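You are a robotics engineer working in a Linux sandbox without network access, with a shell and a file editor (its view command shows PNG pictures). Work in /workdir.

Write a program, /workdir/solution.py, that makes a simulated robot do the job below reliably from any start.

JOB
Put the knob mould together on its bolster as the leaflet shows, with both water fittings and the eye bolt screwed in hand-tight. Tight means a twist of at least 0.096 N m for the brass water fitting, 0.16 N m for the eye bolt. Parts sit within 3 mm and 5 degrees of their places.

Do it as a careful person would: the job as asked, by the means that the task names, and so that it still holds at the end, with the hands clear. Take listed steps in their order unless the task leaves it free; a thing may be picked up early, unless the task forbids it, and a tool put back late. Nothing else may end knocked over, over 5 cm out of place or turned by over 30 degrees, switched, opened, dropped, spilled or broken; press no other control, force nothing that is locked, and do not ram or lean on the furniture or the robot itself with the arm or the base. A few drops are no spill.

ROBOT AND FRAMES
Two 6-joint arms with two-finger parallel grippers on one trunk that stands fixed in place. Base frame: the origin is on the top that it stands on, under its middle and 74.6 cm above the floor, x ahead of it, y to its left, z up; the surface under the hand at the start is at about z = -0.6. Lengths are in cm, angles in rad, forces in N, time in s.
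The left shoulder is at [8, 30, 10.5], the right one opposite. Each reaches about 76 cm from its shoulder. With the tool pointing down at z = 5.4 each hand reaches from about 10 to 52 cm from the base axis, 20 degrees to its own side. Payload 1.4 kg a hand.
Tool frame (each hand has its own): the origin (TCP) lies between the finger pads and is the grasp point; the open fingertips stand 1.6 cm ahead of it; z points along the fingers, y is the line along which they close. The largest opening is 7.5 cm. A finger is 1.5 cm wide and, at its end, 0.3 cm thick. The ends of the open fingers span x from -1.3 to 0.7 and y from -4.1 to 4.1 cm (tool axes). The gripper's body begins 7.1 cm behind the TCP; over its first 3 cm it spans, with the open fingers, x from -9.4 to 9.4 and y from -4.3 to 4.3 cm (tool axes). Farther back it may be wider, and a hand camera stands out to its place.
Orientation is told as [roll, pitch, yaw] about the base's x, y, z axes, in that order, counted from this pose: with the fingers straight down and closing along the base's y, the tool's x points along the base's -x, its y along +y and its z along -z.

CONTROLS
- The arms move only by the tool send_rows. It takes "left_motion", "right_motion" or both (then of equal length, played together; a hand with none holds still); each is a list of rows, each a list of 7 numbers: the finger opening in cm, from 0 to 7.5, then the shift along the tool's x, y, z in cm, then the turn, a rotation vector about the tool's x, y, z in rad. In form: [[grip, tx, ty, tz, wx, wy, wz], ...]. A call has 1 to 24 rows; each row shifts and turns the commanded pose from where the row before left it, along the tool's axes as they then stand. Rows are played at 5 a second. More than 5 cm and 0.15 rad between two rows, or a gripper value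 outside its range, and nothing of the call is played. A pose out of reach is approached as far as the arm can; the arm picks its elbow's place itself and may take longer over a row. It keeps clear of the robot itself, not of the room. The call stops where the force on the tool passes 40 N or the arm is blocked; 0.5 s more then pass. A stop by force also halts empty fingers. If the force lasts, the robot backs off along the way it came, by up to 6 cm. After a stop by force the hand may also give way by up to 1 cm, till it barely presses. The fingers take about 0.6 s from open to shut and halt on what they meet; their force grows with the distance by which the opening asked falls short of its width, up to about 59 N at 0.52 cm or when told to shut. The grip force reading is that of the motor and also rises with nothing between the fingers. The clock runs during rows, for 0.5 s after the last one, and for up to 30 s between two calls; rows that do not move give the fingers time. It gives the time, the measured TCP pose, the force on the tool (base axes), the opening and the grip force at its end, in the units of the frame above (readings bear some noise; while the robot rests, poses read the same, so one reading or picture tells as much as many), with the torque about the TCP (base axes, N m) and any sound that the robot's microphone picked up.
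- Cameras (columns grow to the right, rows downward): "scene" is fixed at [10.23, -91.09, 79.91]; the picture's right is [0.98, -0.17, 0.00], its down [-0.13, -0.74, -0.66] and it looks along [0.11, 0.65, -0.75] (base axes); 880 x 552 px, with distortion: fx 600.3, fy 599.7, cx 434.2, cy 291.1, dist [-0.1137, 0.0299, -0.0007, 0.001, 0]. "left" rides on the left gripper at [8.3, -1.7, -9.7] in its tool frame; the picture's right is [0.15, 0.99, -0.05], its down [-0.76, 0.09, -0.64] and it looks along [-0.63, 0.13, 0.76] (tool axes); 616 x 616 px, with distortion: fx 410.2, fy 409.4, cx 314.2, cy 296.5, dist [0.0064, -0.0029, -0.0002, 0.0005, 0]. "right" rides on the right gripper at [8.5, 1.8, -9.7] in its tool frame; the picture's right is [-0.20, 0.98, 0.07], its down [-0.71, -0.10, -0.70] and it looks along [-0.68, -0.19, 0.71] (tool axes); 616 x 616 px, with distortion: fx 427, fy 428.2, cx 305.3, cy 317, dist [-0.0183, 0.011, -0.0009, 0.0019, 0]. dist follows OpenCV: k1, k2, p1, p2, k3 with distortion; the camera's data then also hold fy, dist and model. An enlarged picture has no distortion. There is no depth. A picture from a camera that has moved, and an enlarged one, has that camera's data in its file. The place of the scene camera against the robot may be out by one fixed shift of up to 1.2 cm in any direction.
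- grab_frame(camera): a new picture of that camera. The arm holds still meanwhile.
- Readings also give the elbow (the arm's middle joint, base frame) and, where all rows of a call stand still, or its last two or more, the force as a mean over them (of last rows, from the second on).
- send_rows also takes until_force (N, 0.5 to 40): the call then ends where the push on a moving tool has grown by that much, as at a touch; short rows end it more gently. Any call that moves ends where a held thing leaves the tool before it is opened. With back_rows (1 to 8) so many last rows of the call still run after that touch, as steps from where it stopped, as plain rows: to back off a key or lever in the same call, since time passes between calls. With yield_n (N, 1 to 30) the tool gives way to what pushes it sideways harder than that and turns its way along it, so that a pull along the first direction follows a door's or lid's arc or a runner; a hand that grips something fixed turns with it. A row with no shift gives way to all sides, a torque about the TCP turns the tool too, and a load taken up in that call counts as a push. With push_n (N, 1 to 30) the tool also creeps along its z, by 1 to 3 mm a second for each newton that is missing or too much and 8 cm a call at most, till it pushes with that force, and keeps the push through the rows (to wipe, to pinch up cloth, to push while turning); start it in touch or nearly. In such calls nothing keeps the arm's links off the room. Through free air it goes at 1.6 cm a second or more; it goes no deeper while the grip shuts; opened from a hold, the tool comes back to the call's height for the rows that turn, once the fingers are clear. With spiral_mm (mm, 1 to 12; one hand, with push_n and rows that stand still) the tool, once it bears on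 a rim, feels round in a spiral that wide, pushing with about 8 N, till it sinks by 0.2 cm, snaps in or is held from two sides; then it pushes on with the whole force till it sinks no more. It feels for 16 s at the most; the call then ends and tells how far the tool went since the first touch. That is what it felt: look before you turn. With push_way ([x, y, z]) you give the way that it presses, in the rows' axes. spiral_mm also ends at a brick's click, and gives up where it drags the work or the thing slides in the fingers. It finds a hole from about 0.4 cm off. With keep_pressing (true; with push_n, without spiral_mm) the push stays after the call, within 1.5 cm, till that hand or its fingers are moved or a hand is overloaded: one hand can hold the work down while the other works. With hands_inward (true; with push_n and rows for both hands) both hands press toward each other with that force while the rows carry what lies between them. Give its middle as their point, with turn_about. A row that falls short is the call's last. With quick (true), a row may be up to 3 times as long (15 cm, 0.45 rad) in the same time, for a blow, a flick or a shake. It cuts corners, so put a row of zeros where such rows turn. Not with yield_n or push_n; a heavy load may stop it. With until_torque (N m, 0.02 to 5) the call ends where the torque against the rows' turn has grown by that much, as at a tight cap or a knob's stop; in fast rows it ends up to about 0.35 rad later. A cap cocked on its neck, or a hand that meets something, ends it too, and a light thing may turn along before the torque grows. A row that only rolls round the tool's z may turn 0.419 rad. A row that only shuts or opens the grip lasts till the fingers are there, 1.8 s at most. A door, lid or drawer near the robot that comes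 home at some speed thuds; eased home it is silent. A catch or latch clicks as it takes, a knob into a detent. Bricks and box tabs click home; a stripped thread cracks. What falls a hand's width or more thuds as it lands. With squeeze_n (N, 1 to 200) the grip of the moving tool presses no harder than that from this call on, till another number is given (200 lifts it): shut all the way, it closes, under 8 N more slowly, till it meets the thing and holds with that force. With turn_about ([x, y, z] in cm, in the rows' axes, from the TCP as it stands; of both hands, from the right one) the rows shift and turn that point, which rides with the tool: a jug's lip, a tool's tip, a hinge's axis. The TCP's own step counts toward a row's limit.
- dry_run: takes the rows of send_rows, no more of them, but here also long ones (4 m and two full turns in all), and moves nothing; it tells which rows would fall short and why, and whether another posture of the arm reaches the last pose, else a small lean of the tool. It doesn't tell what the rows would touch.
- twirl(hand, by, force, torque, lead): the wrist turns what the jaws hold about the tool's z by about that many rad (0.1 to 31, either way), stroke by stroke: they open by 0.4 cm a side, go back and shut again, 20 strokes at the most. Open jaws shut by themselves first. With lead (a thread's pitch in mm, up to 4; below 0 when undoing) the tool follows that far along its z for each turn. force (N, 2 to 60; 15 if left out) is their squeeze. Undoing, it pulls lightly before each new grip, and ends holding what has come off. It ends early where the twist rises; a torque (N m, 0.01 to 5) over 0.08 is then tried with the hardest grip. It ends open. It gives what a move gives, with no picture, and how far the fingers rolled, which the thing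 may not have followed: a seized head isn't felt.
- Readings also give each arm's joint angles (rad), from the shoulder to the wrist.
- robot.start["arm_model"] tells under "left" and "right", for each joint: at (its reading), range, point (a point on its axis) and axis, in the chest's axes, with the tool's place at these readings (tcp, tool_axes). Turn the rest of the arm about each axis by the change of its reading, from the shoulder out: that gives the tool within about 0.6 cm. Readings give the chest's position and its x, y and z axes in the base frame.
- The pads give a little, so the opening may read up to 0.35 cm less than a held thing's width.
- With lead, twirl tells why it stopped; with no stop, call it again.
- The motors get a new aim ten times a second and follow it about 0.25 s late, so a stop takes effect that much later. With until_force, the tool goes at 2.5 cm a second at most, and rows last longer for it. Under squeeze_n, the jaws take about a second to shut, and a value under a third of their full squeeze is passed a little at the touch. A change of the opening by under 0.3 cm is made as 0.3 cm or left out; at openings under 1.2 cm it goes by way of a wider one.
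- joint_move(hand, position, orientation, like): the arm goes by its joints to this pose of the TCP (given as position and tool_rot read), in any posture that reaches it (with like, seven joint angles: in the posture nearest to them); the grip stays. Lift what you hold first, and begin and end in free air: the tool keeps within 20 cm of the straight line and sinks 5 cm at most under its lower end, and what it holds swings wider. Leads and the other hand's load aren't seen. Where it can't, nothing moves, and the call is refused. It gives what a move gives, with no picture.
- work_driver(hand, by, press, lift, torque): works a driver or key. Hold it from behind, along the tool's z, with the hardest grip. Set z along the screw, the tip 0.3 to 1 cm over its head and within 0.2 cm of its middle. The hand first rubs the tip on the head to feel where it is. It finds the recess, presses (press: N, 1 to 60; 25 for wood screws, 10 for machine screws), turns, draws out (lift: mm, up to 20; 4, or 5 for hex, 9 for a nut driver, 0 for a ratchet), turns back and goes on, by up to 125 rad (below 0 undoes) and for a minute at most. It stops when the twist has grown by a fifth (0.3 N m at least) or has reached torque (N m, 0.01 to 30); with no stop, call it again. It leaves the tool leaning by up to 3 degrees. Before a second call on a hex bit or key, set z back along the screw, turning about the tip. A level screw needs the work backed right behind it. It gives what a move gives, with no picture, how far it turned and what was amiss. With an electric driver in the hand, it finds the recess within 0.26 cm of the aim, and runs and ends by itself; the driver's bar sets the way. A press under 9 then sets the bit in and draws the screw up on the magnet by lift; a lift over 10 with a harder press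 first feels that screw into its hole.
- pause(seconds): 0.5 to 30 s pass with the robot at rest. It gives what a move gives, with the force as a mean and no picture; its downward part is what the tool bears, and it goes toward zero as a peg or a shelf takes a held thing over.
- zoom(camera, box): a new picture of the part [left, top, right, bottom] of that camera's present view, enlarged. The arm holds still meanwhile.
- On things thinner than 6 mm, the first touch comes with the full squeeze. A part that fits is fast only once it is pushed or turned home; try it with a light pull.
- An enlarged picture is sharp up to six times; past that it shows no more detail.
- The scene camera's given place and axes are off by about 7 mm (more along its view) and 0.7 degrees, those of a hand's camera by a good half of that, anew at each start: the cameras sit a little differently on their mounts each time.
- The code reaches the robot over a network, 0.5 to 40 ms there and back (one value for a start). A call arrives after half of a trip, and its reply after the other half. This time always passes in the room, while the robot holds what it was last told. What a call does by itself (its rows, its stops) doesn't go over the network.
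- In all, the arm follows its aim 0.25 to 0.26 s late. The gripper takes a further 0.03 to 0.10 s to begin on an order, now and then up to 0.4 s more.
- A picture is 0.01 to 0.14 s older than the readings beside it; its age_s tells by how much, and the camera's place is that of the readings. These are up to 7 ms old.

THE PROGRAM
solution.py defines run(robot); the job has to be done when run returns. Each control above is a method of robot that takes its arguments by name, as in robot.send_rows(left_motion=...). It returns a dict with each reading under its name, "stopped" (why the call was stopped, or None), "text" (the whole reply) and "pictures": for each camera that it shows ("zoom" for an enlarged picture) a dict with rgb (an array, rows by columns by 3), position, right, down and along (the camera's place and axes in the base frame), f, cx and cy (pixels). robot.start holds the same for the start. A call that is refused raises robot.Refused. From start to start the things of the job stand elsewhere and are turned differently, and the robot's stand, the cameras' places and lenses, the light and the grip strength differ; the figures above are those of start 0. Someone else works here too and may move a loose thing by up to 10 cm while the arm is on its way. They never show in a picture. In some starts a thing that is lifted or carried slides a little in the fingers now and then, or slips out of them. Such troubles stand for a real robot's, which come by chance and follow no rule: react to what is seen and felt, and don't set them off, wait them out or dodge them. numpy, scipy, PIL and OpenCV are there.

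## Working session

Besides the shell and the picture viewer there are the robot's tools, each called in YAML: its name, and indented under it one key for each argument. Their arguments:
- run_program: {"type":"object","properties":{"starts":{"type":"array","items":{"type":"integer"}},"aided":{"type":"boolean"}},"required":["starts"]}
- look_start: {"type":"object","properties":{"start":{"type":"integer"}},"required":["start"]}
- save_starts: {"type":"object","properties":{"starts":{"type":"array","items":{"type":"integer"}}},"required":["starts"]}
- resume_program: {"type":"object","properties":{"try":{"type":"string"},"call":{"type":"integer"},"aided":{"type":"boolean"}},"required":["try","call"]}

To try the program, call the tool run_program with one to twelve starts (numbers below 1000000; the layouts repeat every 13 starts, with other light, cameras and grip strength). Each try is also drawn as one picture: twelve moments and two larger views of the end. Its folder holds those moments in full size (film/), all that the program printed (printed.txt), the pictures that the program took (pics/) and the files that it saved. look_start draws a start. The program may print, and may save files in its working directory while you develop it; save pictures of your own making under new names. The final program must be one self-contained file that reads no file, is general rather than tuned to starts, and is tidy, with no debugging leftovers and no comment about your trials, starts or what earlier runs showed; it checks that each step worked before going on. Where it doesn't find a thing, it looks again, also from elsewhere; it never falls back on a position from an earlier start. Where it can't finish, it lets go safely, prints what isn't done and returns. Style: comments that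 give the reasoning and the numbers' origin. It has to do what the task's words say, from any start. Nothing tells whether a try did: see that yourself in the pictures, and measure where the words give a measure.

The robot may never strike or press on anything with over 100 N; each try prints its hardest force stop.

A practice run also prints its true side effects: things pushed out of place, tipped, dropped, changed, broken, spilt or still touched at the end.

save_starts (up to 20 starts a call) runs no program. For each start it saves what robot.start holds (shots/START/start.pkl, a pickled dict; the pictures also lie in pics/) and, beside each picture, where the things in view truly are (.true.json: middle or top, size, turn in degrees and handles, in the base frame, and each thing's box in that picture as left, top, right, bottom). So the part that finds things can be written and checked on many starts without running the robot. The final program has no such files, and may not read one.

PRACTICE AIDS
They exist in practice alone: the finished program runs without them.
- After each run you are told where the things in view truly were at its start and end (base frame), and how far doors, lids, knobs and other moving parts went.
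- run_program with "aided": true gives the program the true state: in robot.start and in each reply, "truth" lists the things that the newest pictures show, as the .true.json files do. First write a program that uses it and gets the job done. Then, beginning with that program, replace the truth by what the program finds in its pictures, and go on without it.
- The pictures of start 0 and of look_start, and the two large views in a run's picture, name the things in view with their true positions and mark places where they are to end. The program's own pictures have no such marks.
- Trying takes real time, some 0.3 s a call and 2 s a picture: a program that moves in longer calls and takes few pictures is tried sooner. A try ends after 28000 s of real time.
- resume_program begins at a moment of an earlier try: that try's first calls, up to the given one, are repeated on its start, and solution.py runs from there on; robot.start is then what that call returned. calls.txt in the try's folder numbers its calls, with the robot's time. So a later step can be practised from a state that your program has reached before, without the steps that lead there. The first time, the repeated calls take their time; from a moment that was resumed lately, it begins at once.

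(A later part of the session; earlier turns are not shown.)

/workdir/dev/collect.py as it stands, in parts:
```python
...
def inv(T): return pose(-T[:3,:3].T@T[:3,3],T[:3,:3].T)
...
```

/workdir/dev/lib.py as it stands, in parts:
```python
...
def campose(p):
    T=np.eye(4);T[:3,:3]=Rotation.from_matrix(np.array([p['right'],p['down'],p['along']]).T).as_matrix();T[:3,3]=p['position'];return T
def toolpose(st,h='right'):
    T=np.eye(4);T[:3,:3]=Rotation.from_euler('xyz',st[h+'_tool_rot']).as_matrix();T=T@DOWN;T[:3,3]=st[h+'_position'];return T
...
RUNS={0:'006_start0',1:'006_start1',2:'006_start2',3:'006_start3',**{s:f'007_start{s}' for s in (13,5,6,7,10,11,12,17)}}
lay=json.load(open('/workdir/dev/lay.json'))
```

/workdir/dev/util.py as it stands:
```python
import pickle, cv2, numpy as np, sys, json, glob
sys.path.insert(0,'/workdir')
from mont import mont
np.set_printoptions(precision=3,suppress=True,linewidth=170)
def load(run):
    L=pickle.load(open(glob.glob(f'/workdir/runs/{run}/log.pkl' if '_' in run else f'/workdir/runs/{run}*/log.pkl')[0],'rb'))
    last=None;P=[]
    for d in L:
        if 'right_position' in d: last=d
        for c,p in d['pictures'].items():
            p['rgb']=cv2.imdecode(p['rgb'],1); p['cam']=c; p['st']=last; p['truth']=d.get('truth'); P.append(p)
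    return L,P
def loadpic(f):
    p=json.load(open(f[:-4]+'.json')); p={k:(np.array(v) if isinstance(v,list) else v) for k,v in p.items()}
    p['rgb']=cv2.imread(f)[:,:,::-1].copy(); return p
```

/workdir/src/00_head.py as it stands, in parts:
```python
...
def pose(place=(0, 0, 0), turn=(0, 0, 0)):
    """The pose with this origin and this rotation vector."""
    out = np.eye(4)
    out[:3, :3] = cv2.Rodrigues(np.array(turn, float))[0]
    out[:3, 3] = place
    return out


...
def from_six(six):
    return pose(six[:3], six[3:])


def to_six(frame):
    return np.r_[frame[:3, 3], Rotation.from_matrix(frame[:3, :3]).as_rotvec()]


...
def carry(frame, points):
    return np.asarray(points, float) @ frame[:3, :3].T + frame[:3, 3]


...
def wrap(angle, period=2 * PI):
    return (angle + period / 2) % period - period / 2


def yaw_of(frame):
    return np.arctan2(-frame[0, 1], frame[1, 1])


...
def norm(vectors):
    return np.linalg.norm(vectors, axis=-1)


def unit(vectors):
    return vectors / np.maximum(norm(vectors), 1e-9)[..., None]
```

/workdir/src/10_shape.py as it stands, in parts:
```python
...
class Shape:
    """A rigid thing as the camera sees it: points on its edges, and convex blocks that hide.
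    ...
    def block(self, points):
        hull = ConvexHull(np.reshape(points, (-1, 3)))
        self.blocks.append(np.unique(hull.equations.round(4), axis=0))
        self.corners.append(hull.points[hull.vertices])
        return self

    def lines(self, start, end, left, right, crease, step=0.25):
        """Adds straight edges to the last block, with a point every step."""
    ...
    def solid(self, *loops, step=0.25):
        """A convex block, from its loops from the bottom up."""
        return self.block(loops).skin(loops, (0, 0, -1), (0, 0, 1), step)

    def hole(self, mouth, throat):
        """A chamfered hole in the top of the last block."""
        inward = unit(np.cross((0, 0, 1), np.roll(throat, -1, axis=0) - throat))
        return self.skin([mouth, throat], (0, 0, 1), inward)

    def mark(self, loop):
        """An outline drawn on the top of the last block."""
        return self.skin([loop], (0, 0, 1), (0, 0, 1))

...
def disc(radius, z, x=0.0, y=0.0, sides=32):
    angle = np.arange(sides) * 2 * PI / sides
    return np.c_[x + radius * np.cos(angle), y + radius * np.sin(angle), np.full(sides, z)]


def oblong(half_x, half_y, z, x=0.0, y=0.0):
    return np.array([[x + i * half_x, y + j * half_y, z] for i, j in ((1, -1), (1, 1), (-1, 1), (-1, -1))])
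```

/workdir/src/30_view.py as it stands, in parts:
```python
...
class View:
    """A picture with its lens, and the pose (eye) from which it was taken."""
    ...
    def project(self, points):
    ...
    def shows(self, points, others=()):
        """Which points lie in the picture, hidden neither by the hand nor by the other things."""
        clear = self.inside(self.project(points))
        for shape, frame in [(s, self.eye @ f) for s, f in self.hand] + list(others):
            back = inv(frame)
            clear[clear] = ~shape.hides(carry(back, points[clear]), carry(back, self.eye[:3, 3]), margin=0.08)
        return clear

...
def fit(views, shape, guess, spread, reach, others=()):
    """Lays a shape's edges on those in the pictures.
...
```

View /workdir/v/a.png

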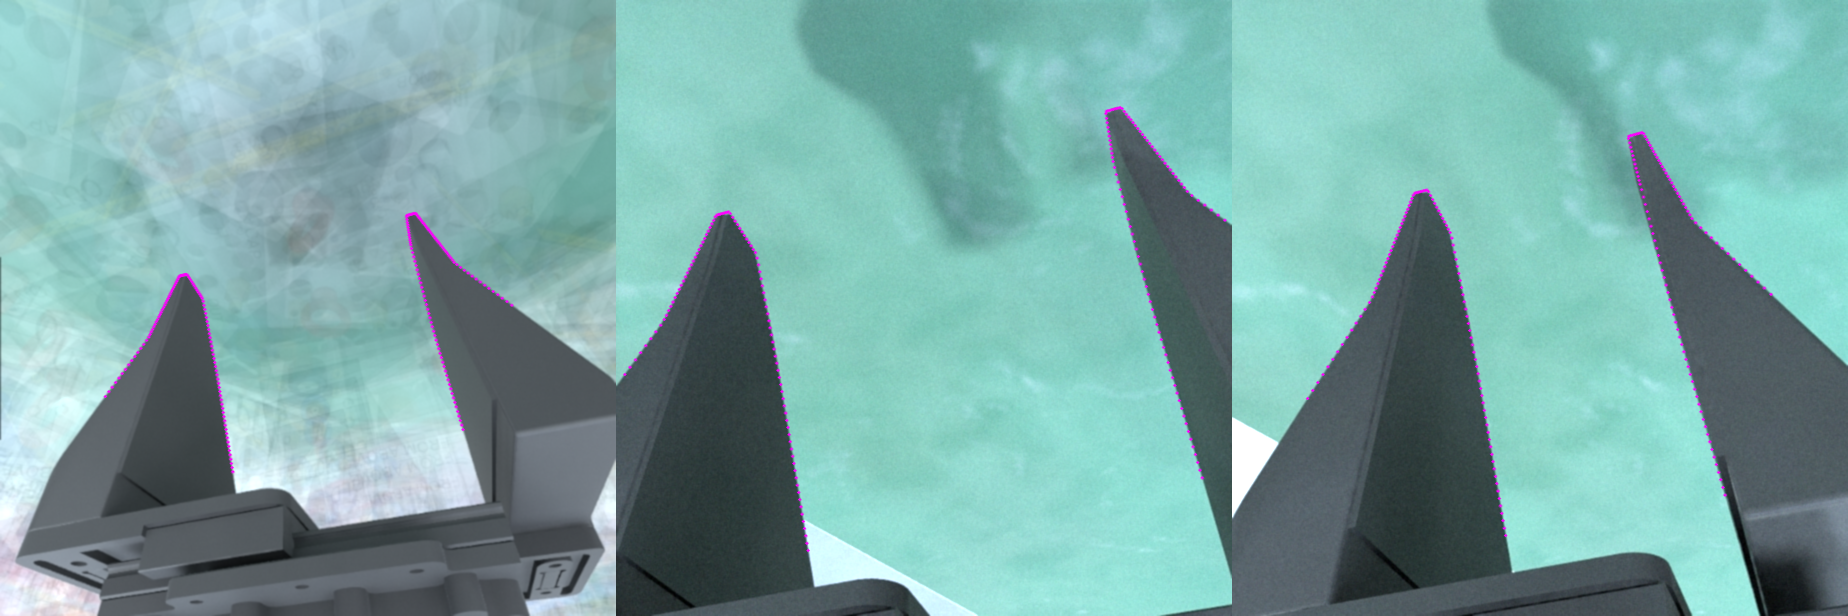

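```bash
cd /workdir/dev; python - <<'E'
from lib import *
s=1.054;z0=-.5
def bp(p,u,z,off):
    C=campose(p); d=C[:3,:3]@[(u[0]-p['cx'])/p['f'],(u[1]-p['cy'])/p['f'],1]; o=C[:3,3]+off; return o+d*(z0+z*s-o[2])/d[2]
off=np.array([34.1,-22.9,3.2])-[34.674,-21.897,2.672]
p=loadpic('../runs/003_start9/pics/007_zoom.png'); H=inv(at(26.55,-2.85,z0,-85*DEG))
def show(name,u,z): print(name,carry(H,bp(p,u,z,off))/s)
def height(name,u,xy):
    zs=np.arange(-1,8,.01); e=[norm(carry(H,bp(p,u,z,off))[:2]/s-xy) for z in zs]; print(name,'z=%.2f'%zs[np.argmin(e)],'miss %.2f'%min(e))
for u in[(238,900),(512,1052),(734,815),(470,690)]: show('corner',(u[0],u[1]-548),1.6)
show('foot',(512,1085-548),0)
show('fit top',(340,823-548),4.1);show('fit top',(487,902-548),4.1);show('thick',(463,647-548),6.7);show('thin',(610,736-548),6.0);show('screw',(501,1021-548),1.6)
show('thickhole',(480,765-548),1.6);show('thinhole',(623,836-548),1.6)
H=inv(at(35.9,1.8,z0,-98*DEG)); print('round')
for u in[(187,893),(265,845),(133,838)]: show('foot',(u[0],u[1]-548),0)
for u in[(180,853),(262,803),(126,797)]: show('sh',(u[0],u[1]-548),2.0)
show('top',(185,767-548),3.8)
H=inv(at(38.6,-5.7,z0,35*DEG)); print('oblong')
for u in[(263,723),(350,725),(372,660)]: show('foot',(u[0],u[1]-548),0)
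for u in[(256,681),(347,684),(367,622)]: show('sh',(u[0],u[1]-548),2.0)
for u in[(274,635),(313,636),(333,593),(293,592)]: show('top',(u[0],u[1]-548),3.8)
for u in[(275,675),(321,676)]: show('base',(u[0],u[1]-548),2.0)
p=loadpic('../runs/003_start9/pics/008_zoom.png'); H=inv(at(35.55,-39.7,z0,-85*DEG)); print('holder2')
for u in[(1032,744),(1133,785),(1283,649),(1192,616)]: show('corner',(u[0]-880,u[1]-548),3.0)
show('foot',(1283-880,708-548),0); show('bush top',(1120-880,691-548),4.7); show('eye base',(1198-880,659-548),3.0)
E
```

```text
corner [-5.409  5.414  1.6  ]
corner [-5.222 -5.793  1.6  ]
corner [ 5.782 -5.346  1.6  ]
corner [5.477 5.801 1.6  ]
foot [-5.261 -5.578  0.   ]
fit top [-2.853  3.045  4.1  ]
fit top [-2.798 -2.99   4.1  ]
thick [3.195 3.117 6.7  ]
thin [ 3.18  -2.923  6.   ]
screw [-4.535 -4.735  1.6  ]
thickhole [3.027 3.086 1.6  ]
thinhole [ 3.147 -2.931  1.6  ]
round
foot [-1.343 -1.229  0.   ]
foot [ 1.534 -1.15   0.   ]
foot [-1.394  2.138  0.   ]
sh [-1.315 -1.469  2.   ]
sh [ 1.674 -1.372  2.   ]
sh [-1.328  1.927  2.   ]
top [ 0.047 -0.033  3.8  ]
oblong
foot [1.769 1.416 0.   ]
foot [-1.233  1.371  0.   ]
foot [-1.164 -1.852  0.   ]
sh [1.657 1.449 2.   ]
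sh [-1.456  1.448  2.   ]
sh [-1.341 -1.634  2.   ]
top [0.841 1.087 3.8  ]
top [-0.48   1.074  3.8  ]
top [-0.578 -1.083  3.8  ]
top [ 0.802 -1.069  3.8  ]
base [1.098 1.13  2.   ]
base [-0.474  1.105  2.   ]
holder2
corner [-5.686  2.549  3.   ]
corner [-5.769 -2.363  3.   ]
corner [ 5.341 -2.131  3.   ]
corner [5.385 2.436 3.   ]
foot [ 5.382 -2.109  0.   ]
bush top [-2.796  0.287  4.7  ]
eye base [2.829 0.409 3.   ]
```

```bash
cd /workdir/src; cat > 40_kin.py <<'E'
# -------------------------------------------------------------------------------- kinematics

JOINTS = [0, 1, 3, 4, 5, 6]         # the third of the seven listed joints is fixed


class Kinematics:
    """The arm as its motors read it, and as it truly stands.

    The two differ by a zero error in each joint, by a sag that grows with each joint's angle, and
    by a small shift of the hand.  These errors are found anew at each start (Job.calibrate).
    """

    def __init__(self, start):
        model = start["arm_model"]["right"]
        chest = np.array([0, 0, start["chest position"][2]])
        self.zero = np.array(model["at"])[JOINTS]
        self.limits = np.array(model["range"])[JOINTS]
        self.points = np.array(model["point"])[JOINTS] + chest
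        self.axes = unit(np.array(model["axis"])[JOINTS])
        self.tool = pose(np.array(model["tcp"]) + chest,
                         Rotation.from_matrix(np.array(model["tool_axes"]).T).as_rotvec())
        self.foot = self.points[0, :2]
        self.middle = np.array([0.2, 0.1, 1.8, 1.2, PI / 2, 0.0])   # hand down, at half reach
        self.errors = np.zeros(18)

    def forward(self, joints, true=True):
        return self.chain(joints, true)[0]

    def chain(self, joints, true):
        """The tool's pose, and how it moves with each joint."""
        if true:
            joints = joints + self.errors[:6] + self.errors[6:12] * (joints - self.middle)
        frame, axes, points = np.eye(4), [], []
        for axis, point, angle in zip(self.axes, self.points, joints - self.zero):
            axes.append(frame[:3, :3] @ axis)
            points.append(carry(frame, point))
            link = pose(turn=axis * angle)
            link[:3, 3] = point - link[:3, :3] @ point
            frame = frame @ link
        frame = frame @ self.tool
        if true:
            frame = frame @ from_six(self.errors[12:])
        return frame, np.c_[np.cross(axes, frame[:3, 3] - np.array(points)), axes].T

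    def bearing(self, point):
        return np.arctan2(point[1] - self.foot[1], point[0] - self.foot[0])

    def polar(self, radius, bearing, z):
        return np.r_[self.foot + radius * np.array([np.cos(bearing), np.sin(bearing)]), z]

    def inverse(self, frame, true=True, near=None):
        """The joints for this tool pose, or None beyond the arm's length."""
        if near is None:
            bearing = self.bearing(frame[:3, 3])
            near = np.r_[bearing, self.middle[1:5], wrap(bearing - yaw_of(frame))]
        joints = np.array(near, float)
        for _ in range(25):
            now, slopes = self.chain(joints, true)
            miss = gap(now, frame)
            if np.abs(miss).max() < 1e-4:
                return joints
            step = np.linalg.lstsq(slopes, miss, rcond=1e-6)[0]
            joints += step * min(1, 0.4 / np.abs(step).max())
        return None

    def slack(self, joints):
        """How far the joints are from the nearest end of a range."""
        if joints is None:
            return -1.0
        return min((joints - self.limits[:, 0]).min(), (self.limits[:, 1] - joints).min())

    def reaches(self, frame, slack=0.03):
        return self.slack(self.inverse(frame)) > slack


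E
cat >> 30_view.py <<'E'
def top_view(view, z, middle, half, cell):
    """The picture redrawn as a map of the level plane at height z, and where that map is valid."""
    ticks = np.arange(-half, half + cell / 2, cell)
    x, y = np.meshgrid(middle[0] + ticks, middle[1] + ticks)
    points = np.stack([x, y, np.full_like(x, z)], -1)
    pixels = view.project(points).astype(np.float32)
    valid = view.shows(points[::2, ::2].reshape(-1, 3)).reshape(points[::2, ::2].shape[:2])
    valid = cv2.erode(cv2.resize(valid.astype(np.uint8), x.shape), np.ones((3, 3))) > 0
    smooth = cv2.GaussianBlur(view.image, (0, 0), 1.2)
    return cv2.remap(smooth, pixels[..., 0], pixels[..., 1], cv2.INTER_LINEAR), valid, points


def outline_matches(view, shape, z, yaws, count):
    """The best few level poses at height z for a flat-topped shape, by its top edges' directions."""
    cell = 0.25
    middle = view.eye[:2, 3] + 14 * unit(view.eye[:2, 2])
    image, valid, points = top_view(view, z, middle, 24, cell)
    gx, gy = cv2.Sobel(image, -1, 1, 0), cv2.Sobel(image, -1, 0, 1)
    # Doubled angles, as an edge may be dark on either side; every plain edge counts the same.
    field = np.array([(gx * gx - gy * gy).mean(-1), (2 * gx * gy).mean(-1)])
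    field *= valid / (np.hypot(*field) + 30.0 ** 2)
    field = [cv2.GaussianBlur(layer, (0, 0), 1.0) for layer in field]
    edges = shape.edges[(np.abs(shape.edges[:, 2]) < 0.01) & (np.abs(shape.edges[:, 5]) < 0.01)]
    half = int(norm(edges[:, :2]).max() / cell) + 2
    scores = []
    for yaw in yaws:
        spots = np.round(carry(at(yaw=yaw), edges[:, :3])[:, :2] / cell).astype(int) + half
        angle = 2 * (np.arctan2(edges[:, 4], edges[:, 3]) + yaw) + PI
        score = 0
        for layer, part in zip(field, (np.cos(angle), np.sin(angle))):
            kernel = np.zeros((2 * half + 1,) * 2, np.float32)
            np.add.at(kernel, (spots[:, 1], spots[:, 0]), part)
            score = score + cv2.filter2D(layer, -1, kernel, borderType=cv2.BORDER_CONSTANT)
        scores.append(score)
    scores, found = np.array(scores), []
    for _ in range(count):
        k, row, column = np.unravel_index(scores.argmax(), scores.shape)
        found.append(at(*points[row, column], yaws[k]))
        scores[max(k - 3, 0):k + 4, max(row - 5, 0):row + 6, max(column - 5, 0):column + 6] = -np.inf
    return found


E
cd ../dev; cat > shp.py <<'E'
def rounded(hx,hy,r,z):
    a=(np.arange(12)%3*.5+np.arange(12)//3-1)*PI/2
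    return np.repeat(oblong(hx-r,hy-r,z),3,0)+np.c_[r*np.cos(a),r*np.sin(a),0*a]
def slab(hx,hy,h,r,c): return Shape().solid(rounded(hx,hy,r,-h),rounded(hx,hy,r,-c),rounded(hx-c,hy-c,r-c,0),step=.4)
def m_bolster(g=None,a=None):
    sh=slab(9,7,2.4,.4,.1); sh.edges=sh.edges[sh.edges[:,2]>-.11]
    for x in(-2.5,2.5): sh.hole(oblong(1.62,1.62,0,x),oblong(1.52,1.52,-.1,x))
    for x,y,r in((-5.8,0,.81),(5.8,0,.66),(-5,-5.2,.515),(5,-5.2,.515),(0,5.2,.415)): sh.hole(disc(r+.1,0,x,y,24),disc(r,-.1,x,y,24))
    return sh
def m_holder(g,a=None):
    sh=slab(g['hx'],g['hy'],g['h'],g['r'],.05)
    return sh
def m_plate(g,a=None):
    sh=slab(g['hx'],g['hy'],g['h'],g['r'],g['c0'])
    for x,r in((-5.8,g['r1']),(5.8,g['r2']),(0,g['r3'])): sh.hole(disc(r+g['c'],0,x,0,24),disc(r,-g['c'],x,0,24))
    return sh
def m_round(g,a=None):
    return Shape().solid(oblong(g['w'],g['w'],0),oblong(g['w'],g['w'],g['h1'])).solid(disc(g['r'],g['h1'],sides=12),disc(g['r'],g['h']-g['c'],sides=12),disc(g['r']-g['c'],g['h'],sides=12))
def m_oblong(g,a=None):
    return Shape().solid(oblong(g['w'],g['w'],0),oblong(g['w'],g['w'],g['h1'])).solid(oblong(g['x'],g['y'],g['h1']),oblong(g['x'],g['y'],g['h']-g['c']),oblong(g['x']-g['c'],g['y']-g['c'],g['h']))
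def m_ring(g,a=None):
    return Shape().solid(disc(g['r'],0,sides=48),disc(g['r'],g['h'],sides=48)).hole(disc(g['ri']+g['c'],g['h']),disc(g['ri'],g['h']-g['c']))
def m_fitting(g,a=None):
    sh=Shape().solid(disc(g['tr']-g['tc'],0),disc(g['tr'],g['tc']),disc(g['tr'],g['z1'])).solid(disc(g['r'],g['z1'],sides=6),disc(g['r'],g['z2'],sides=6),step=.15).solid(disc(g['nr'],g['z2']),disc(g['nr'],g['h']-g['c']),disc(g['nr']-g['c'],g['h'])).mark(disc(g['br'],g['h']))
    return sh
def m_pillar(g,a=None):
    return Shape().solid(disc(g['r']-g['fc'],0),disc(g['r'],g['fh']),*[disc(g['r'],g['g0']+i*g['gs']) for i in range(3)],disc(g['r'],g['h']-g['th']),disc(g['tr'],g['h']))
def m_bush(g,a=None):
    return Shape().solid(disc(g['tr']-g['tc'],0),disc(g['tr'],g['tc']),disc(g['tr'],g['z1'])).solid(disc(g['r'],g['z1']),disc(g['r'],g['h']-g['c']),disc(g['r']-g['c'],g['h'])).mark(disc(g['r2'],g['h']))
def torus(sh,R,r,z,n=24):
    ring=lambda a:np.array([[(R+r*np.cos(b))*np.cos(a),r*np.sin(b),z+(R+r*np.cos(b))*np.sin(a)] for b in -np.arange(16)*PI/8])
    for i in range(n):
        A,B=ring(i*2*PI/n),ring((i+1)*2*PI/n); F=unit(np.cross(np.roll(A,-1,0)-A,B-A))
        sh.block([A,B]).lines(A,B,F,np.roll(F,1,0),False)
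    return sh
def m_eye(g,a=None):
    return torus(Shape().solid(disc(g['tr']-g['tc'],0),disc(g['tr'],g['tc']),disc(g['tr'],g['z1'])).solid(disc(g['r'],g['z1']),disc(g['r'],g['z2']-g['c']),disc(g['r']-g['c'],g['z2'])),g['R'],g['t'],g['zc'])
def m_fingers(op):
    sh=Shape()
    for s in(-1,1):
        P=lambda *p:np.array([[x,s*(op/2+y),z] for x,y,z in p])
        o=P((-4.67,.21,-3.2),(-2.47,.05,-.8),(-.49,-.015,1.405),(.673,0,1.457),(.673,.28,1.457),(.665,.77,-1.25),(.665,1.58,-3.2))
        for a,b,st in zip(o,o[1:],(.15,.15,.1,.03,.1,.15)): sh.lines(a[None],b[None],(1,0,0),(1,0,0),True,st)
    return sh
def m_hand(op):
    sh=Shape()
    for s in(-1,1):
        P=lambda *p:np.array([[x,s*(op/2+y),z] for x,y,z in p])
        mid=[(.7,0,-1.25),(.7,.8,-1.25),(-2.9,0,-1.25),(-2.9,.8,-1.25)]
        sh.block(P((.7,0,1.5),(.7,.3,1.5),(-.55,0,1.5),(-.55,.3,1.5),*mid)).block(P(*mid,(.7,0,-5.6),(.7,2.7,-5.6),(-7,0,-5.6),(-7,2.7,-5.6)))
    return sh.block([oblong(5.2,6.5,z,-4.2) for z in(-5.5,-9)])
def scaled(sh,s):
    o=Shape();o.edges=sh.edges.copy();o.edges[:,:3]*=s;o.blocks=[b*[1,1,1,s] for b in sh.blocks];o.corners=[c*s for c in sh.corners];return o
E
cat > c1.py <<'E'
from lib import *
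exec(open('shp.py').read())
import time
_,TF=pickle.load(open('f2.pkl','rb')); BOL=m_bolster(); HAND=m_hand(7.5); out={}
for st,r in RUNS.items():
    t0=time.time()
    L,P=load(r); K=Kinematics(L[0]); ps=[p for p in P if p['tag']=='cal']
    M=from_six(np.mean([to_six(inv(toolpose(p['st']))@campose(p)) for p in ps],0)); Mc=inv(TF[st])@M
    def Q(p): return K.inverse(campose(p)@inv(M),False,np.array(p['st']['right_joint angles'])[JOINTS])
    def V(p): return View(p,K.forward(Q(p))@Mc,[(HAND,inv(Mc))])
    b=[t for t in lay[str(st%13)] if t['name']=='mould bolster'][0]; strue=(b['size'][0]+b['size'][1])/32
    obs=[];qs=[]
    for p in [p for p in P if p['tag'].startswith('survey')]+ps:
        v=V(p); res=[fit([v],BOL,T,[1.5,1.5,2,.08,.08,.1],.8) for T in outline_matches(v,BOL,3.,np.arange(-180,180,5)*DEG,4)]
        T,q,n=max(res,key=lambda r:r[1]*r[2])
        good=norm(T[:2,3]-b['centre'][:2])<3 and abs(wrap(yaw_of(T)-b['yaw']*DEG))<.2
        qs.append('%s%d/%d'%('*' if good else '',q*n,n))
        if p['tag']=='cal' and good and q>.35: obs.append((Q(p),inv(v.eye)@T,T))
    print(st,*qs)
    out[st]=dict(M=M,Mc=Mc,obs=obs,s=strue,b=b,start=L[0])
pickle.dump(out,open('c1.pkl','wb'))
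E
time python c1.py
```

```text
0 55/377 59/722 *192/380 *144/282 98/698 54/416 38/436 68/462 91/518 *234/495 *235/540 *112/229 80/676 *344/709 *282/514 *323/632 *330/571 *288/605 *302/568 *300/555 *224/446 *299/538 *301/664
1 79/448 92/673 *221/342 *377/615 *204/312 89/409 *91/153 111/740 *312/482 *340/596 93/715 93/552 124/485 *477/705 *362/538 *430/643 *381/554 *383/595 *413/565 *376/522 *281/430 *395/571 *407/644
2 53/337 71/632 *320/549 *418/725 *188/291 89/622 *119/186 95/684 *292/512 *336/628 *233/416 70/634 87/681 *434/723 *416/646 *422/682 *440/652 *427/694 *419/640 *351/538 *322/519 *388/583 *369/662
3 42/411 61/582 *364/601 *215/331 67/626 32/435 57/270 60/504 76/674 *381/591 *348/533 68/618 87/585 *382/608 *332/477 *385/573 *356/493 *408/592 *362/543 *321/497 *293/442 *353/526 *396/653
13 75/490 87/475 *322/514 *229/334 93/654 52/214 75/613 84/701 *174/275 *408/653 *327/568 *256/395 *224/313 *488/726 *410/587 *421/633 *445/597 *441/658 *460/626 *407/552 *377/554 *409/580 *383/623
5 50/379 71/682 *282/611 *283/535 57/602 61/310 47/567 62/400 *102/210 *335/662 *251/527 50/534 111/645 *363/694 *319/544 *369/682 *314/542 *314/590 *338/571 *276/471 *286/500 *352/580 *330/687
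6 55/425 51/589 *262/435 *431/715 *181/290 *152/239 *182/264 83/736 *336/583 *383/616 *79/246 68/611 87/356 *432/709 *341/550 *432/668 *381/538 *364/581 *232/575 *307/458 *271/411 *360/573 *374/646
7 77/616 *229/363 *392/639 *340/526 101/730 110/429 55/595 80/692 *157/270 *393/627 *326/603 261/403 216/306 *501/729 *451/624 *483/707 *448/605 *441/672 *451/582 *381/508 *375/524 *442/604 *468/693
10 41/423 52/620 *402/690 *380/629 87/554 *125/177 *123/200 43/649 *214/388 *346/655 *258/447 77/434 67/565 *448/725 *350/547 *381/641 *364/550 *389/648 *429/625 *351/512 *376/591 *408/596 *358/628
11 79/425 52/670 *292/475 *437/746 *212/350 *277/417 *243/369 67/671 *412/668 *337/621 *173/307 99/603 60/311 *470/728 *421/608 *447/659 *461/619 *451/679 *424/602 *384/532 *306/437 *419/599 *362/665
12 78/561 55/716 *336/532 *269/450 97/738 92/582 62/720 68/730 *181/300 *408/653 *305/528 *309/452 *220/310 *455/728 *390/577 *417/630 *440/588 *434/655 *471/631 *353/521 *432/576 *389/578 *388/641
17 83/571 90/741 *272/509 *353/655 *141/255 83/365 49/530 71/700 *253/475 *323/627 117/718 112/450 117/603 *398/727 85/641 *387/666 *355/595 *379/659 *394/619 *312/493 *311/493 *141/605 *355/658
real	2m5.160s
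user	2m4.830s
sys	0m0.189s
```

```bash
cd /workdir && ls && ls src dev && cat src/00_head.py src/10_shape.py
```

```text
dev
mont.py
pics
runs
shots
solution.py
src
start0
v
dev:
base0.py
base1.py
c1.pkl
c1.py
collect.py
f1.py
f2.pkl
f2.py
geo0.py
k1.pkl
k1.py
k2.pkl
k2.py
k3.py
k4.py
lay.json
lib.py
mklay.py
shp.py
util.py

src:
00_head.py
10_shape.py
30_view.py
40_kin.py
"""Assembles the knob mould on its bolster, with the right arm.

Lengths are in cm, angles in rad.  A "pose" is a 4 x 4 matrix.
"""
import cv2
import numpy as np
from scipy.optimize import least_squares
from scipy.spatial import ConvexHull
from scipy.spatial.transform import Rotation

PI = np.pi
DEG = PI / 180


class Trouble(Exception):
    """A step did not work out."""


# ------------------------------------------------------------------------------------- poses

DOWN = np.diag([-1.0, 1.0, -1.0, 1.0])      # the tool's axes at roll = pitch = yaw = 0


def pose(place=(0, 0, 0), turn=(0, 0, 0)):
    """The pose with this origin and this rotation vector."""
    out = np.eye(4)
    out[:3, :3] = cv2.Rodrigues(np.array(turn, float))[0]
    out[:3, 3] = place
    return out


def at(x=0.0, y=0.0, z=0.0, yaw=0.0):
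    return pose((x, y, z), (0, 0, yaw))


def from_six(six):
    return pose(six[:3], six[3:])


def to_six(frame):
    return np.r_[frame[:3, 3], Rotation.from_matrix(frame[:3, :3]).as_rotvec()]


def inv(frame):
    out = np.eye(4)
    out[:3, :3] = frame[:3, :3].T
    out[:3, 3] = -frame[:3, 3] @ frame[:3, :3]
    return out


def carry(frame, points):
    return np.asarray(points, float) @ frame[:3, :3].T + frame[:3, 3]


def gap(start, end):
    """Shift and rotation vector, both in the outer axes, that take start to end."""
    turn = Rotation.from_matrix(end[:3, :3] @ start[:3, :3].T).as_rotvec()
    return np.r_[end[:3, 3] - start[:3, 3], turn]


def nudged(frame, six):
    """The inverse of gap: frame, shifted and turned about its own origin in the outer axes."""
    out = pose(turn=six[3:]) @ frame
    out[:3, 3] = frame[:3, 3] + six[:3]
    return out


def wrap(angle, period=2 * PI):
    return (angle + period / 2) % period - period / 2


def yaw_of(frame):
    return np.arctan2(-frame[0, 1], frame[1, 1])


def tilt_of(frame):
    return np.arccos(np.clip(frame[2, 2], -1, 1))


def norm(vectors):
    return np.linalg.norm(vectors, axis=-1)


def unit(vectors):
    return vectors / np.maximum(norm(vectors), 1e-9)[..., None]


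# ------------------------------------------------------------------------------------ shapes

class Shape:
    """A rigid thing as the camera sees it: points on its edges, and convex blocks that hide.

    A row of edges holds a point, the edge's direction, the normals of the two faces that meet
    there, whether it is a crease (else it shows only as an outline) and its block's number.
    """

    def __init__(self):
        self.edges = np.zeros((0, 14))
        self.blocks = []            # the face planes of each block
        self.corners = []           # the corner points of each block

    def block(self, points):
        hull = ConvexHull(np.reshape(points, (-1, 3)))
        self.blocks.append(np.unique(hull.equations.round(4), axis=0))
        self.corners.append(hull.points[hull.vertices])
        return self

    def lines(self, start, end, left, right, crease, step=0.25):
        """Adds straight edges to the last block, with a point every step."""
        crease = np.broadcast_to(crease, np.shape(start)[:-1]).ravel()
        start, end, left, right = (np.broadcast_to(a, np.shape(start)).reshape(-1, 3)
                                   for a in (start, end, left, right))
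        count = np.maximum(1, np.round(norm(end - start) / step + 0.013)).astype(int)
        i = np.repeat(np.arange(len(count)), count)
        share = np.concatenate([(np.arange(n) + 0.5) / n for n in count])[:, None]
        rows = np.c_[start[i] + share * (end - start)[i], unit(end - start)[i], left[i], right[i],
                     crease[i], np.full(len(i), len(self.blocks) - 1)]
        self.edges = np.vstack([self.edges, rows])
        return self

    def skin(self, loops, before, after, step=0.25):
        """Adds the edges of a surface spanned over loops; before and after are the normals of
        the faces that lie beyond its first and last loop."""
        loops = np.array(loops, float)
        onward = np.roll(loops, -1, axis=1)
        faces = unit(np.cross(onward[:-1] - loops[:-1], loops[1:] - loops[:-1]))
        ends = [np.broadcast_to(n, loops[:1].shape) for n in (before, after)]
        sides = np.concatenate([ends[0], faces, ends[1]])
        self.lines(loops, onward, sides[:-1], sides[1:], True, step)
        if len(faces):
            previous = np.roll(faces, 1, axis=1)
            long = norm(loops[1:] - loops[:-1]) > 0.25
            if long.any():
                self.lines(loops[:-1][long], loops[1:][long], faces[long], previous[long],
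                           (faces * previous).sum(-1)[long] < np.cos(35 * DEG), step)
        return self

    def solid(self, *loops, step=0.25):
        """A convex block, from its loops from the bottom up."""
        return self.block(loops).skin(loops, (0, 0, -1), (0, 0, 1), step)

    def hole(self, mouth, throat):
        """A chamfered hole in the top of the last block."""
        inward = unit(np.cross((0, 0, 1), np.roll(throat, -1, axis=0) - throat))
        return self.skin([mouth, throat], (0, 0, 1), inward)

    def mark(self, loop):
        """An outline drawn on the top of the last block."""
        return self.skin([loop], (0, 0, 1), (0, 0, 1))

    def hides(self, points, eye, own=None, margin=0.0):
        """Which points have a block, grown by margin, between them and the eye."""
        hidden = np.zeros(len(points), bool)
        rays = eye - points
        for number, (planes, corners) in enumerate(zip(self.blocks, self.corners)):
            middle = corners.mean(0)
            near = norm(np.cross(middle - points, unit(rays))) < norm(corners - middle).max() + margin
            near &= ~hidden if own is None else ~hidden & (own != number)
            if near.any():
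                outside = points[near] @ planes[:, :3].T + planes[:, 3] - margin
                closing = rays[near] @ planes[:, :3].T
                cross = -outside / np.where(closing == 0, 1e-9, closing)
                enter = np.where(closing < 0, cross, 0).max(1)
                leave = np.where(closing >= 0, cross, 1).min(1)
                hidden[near] = np.maximum(enter, 0) < np.minimum(leave, 1)
        return hidden

    def seen_from(self, eye):
        """Points and directions of the edges that show from there."""
        edges = self.edges
        rays = eye - edges[:, :3]
        left, right = (edges[:, 6:9] * rays).sum(1) > 0, (edges[:, 9:12] * rays).sum(1) > 0
        edges = edges[np.where(edges[:, 12] > 0, left | right, left != right)]
        return edges[~self.hides(edges[:, :3], eye, edges[:, 13], -0.01), :6]


def disc(radius, z, x=0.0, y=0.0, sides=32):
    angle = np.arange(sides) * 2 * PI / sides
    return np.c_[x + radius * np.cos(angle), y + radius * np.sin(angle), np.full(sides, z)]


def oblong(half_x, half_y, z, x=0.0, y=0.0):
    return np.array([[x + i * half_x, y + j * half_y, z] for i, j in ((1, -1), (1, 1), (-1, 1), (-1, -1))])
```

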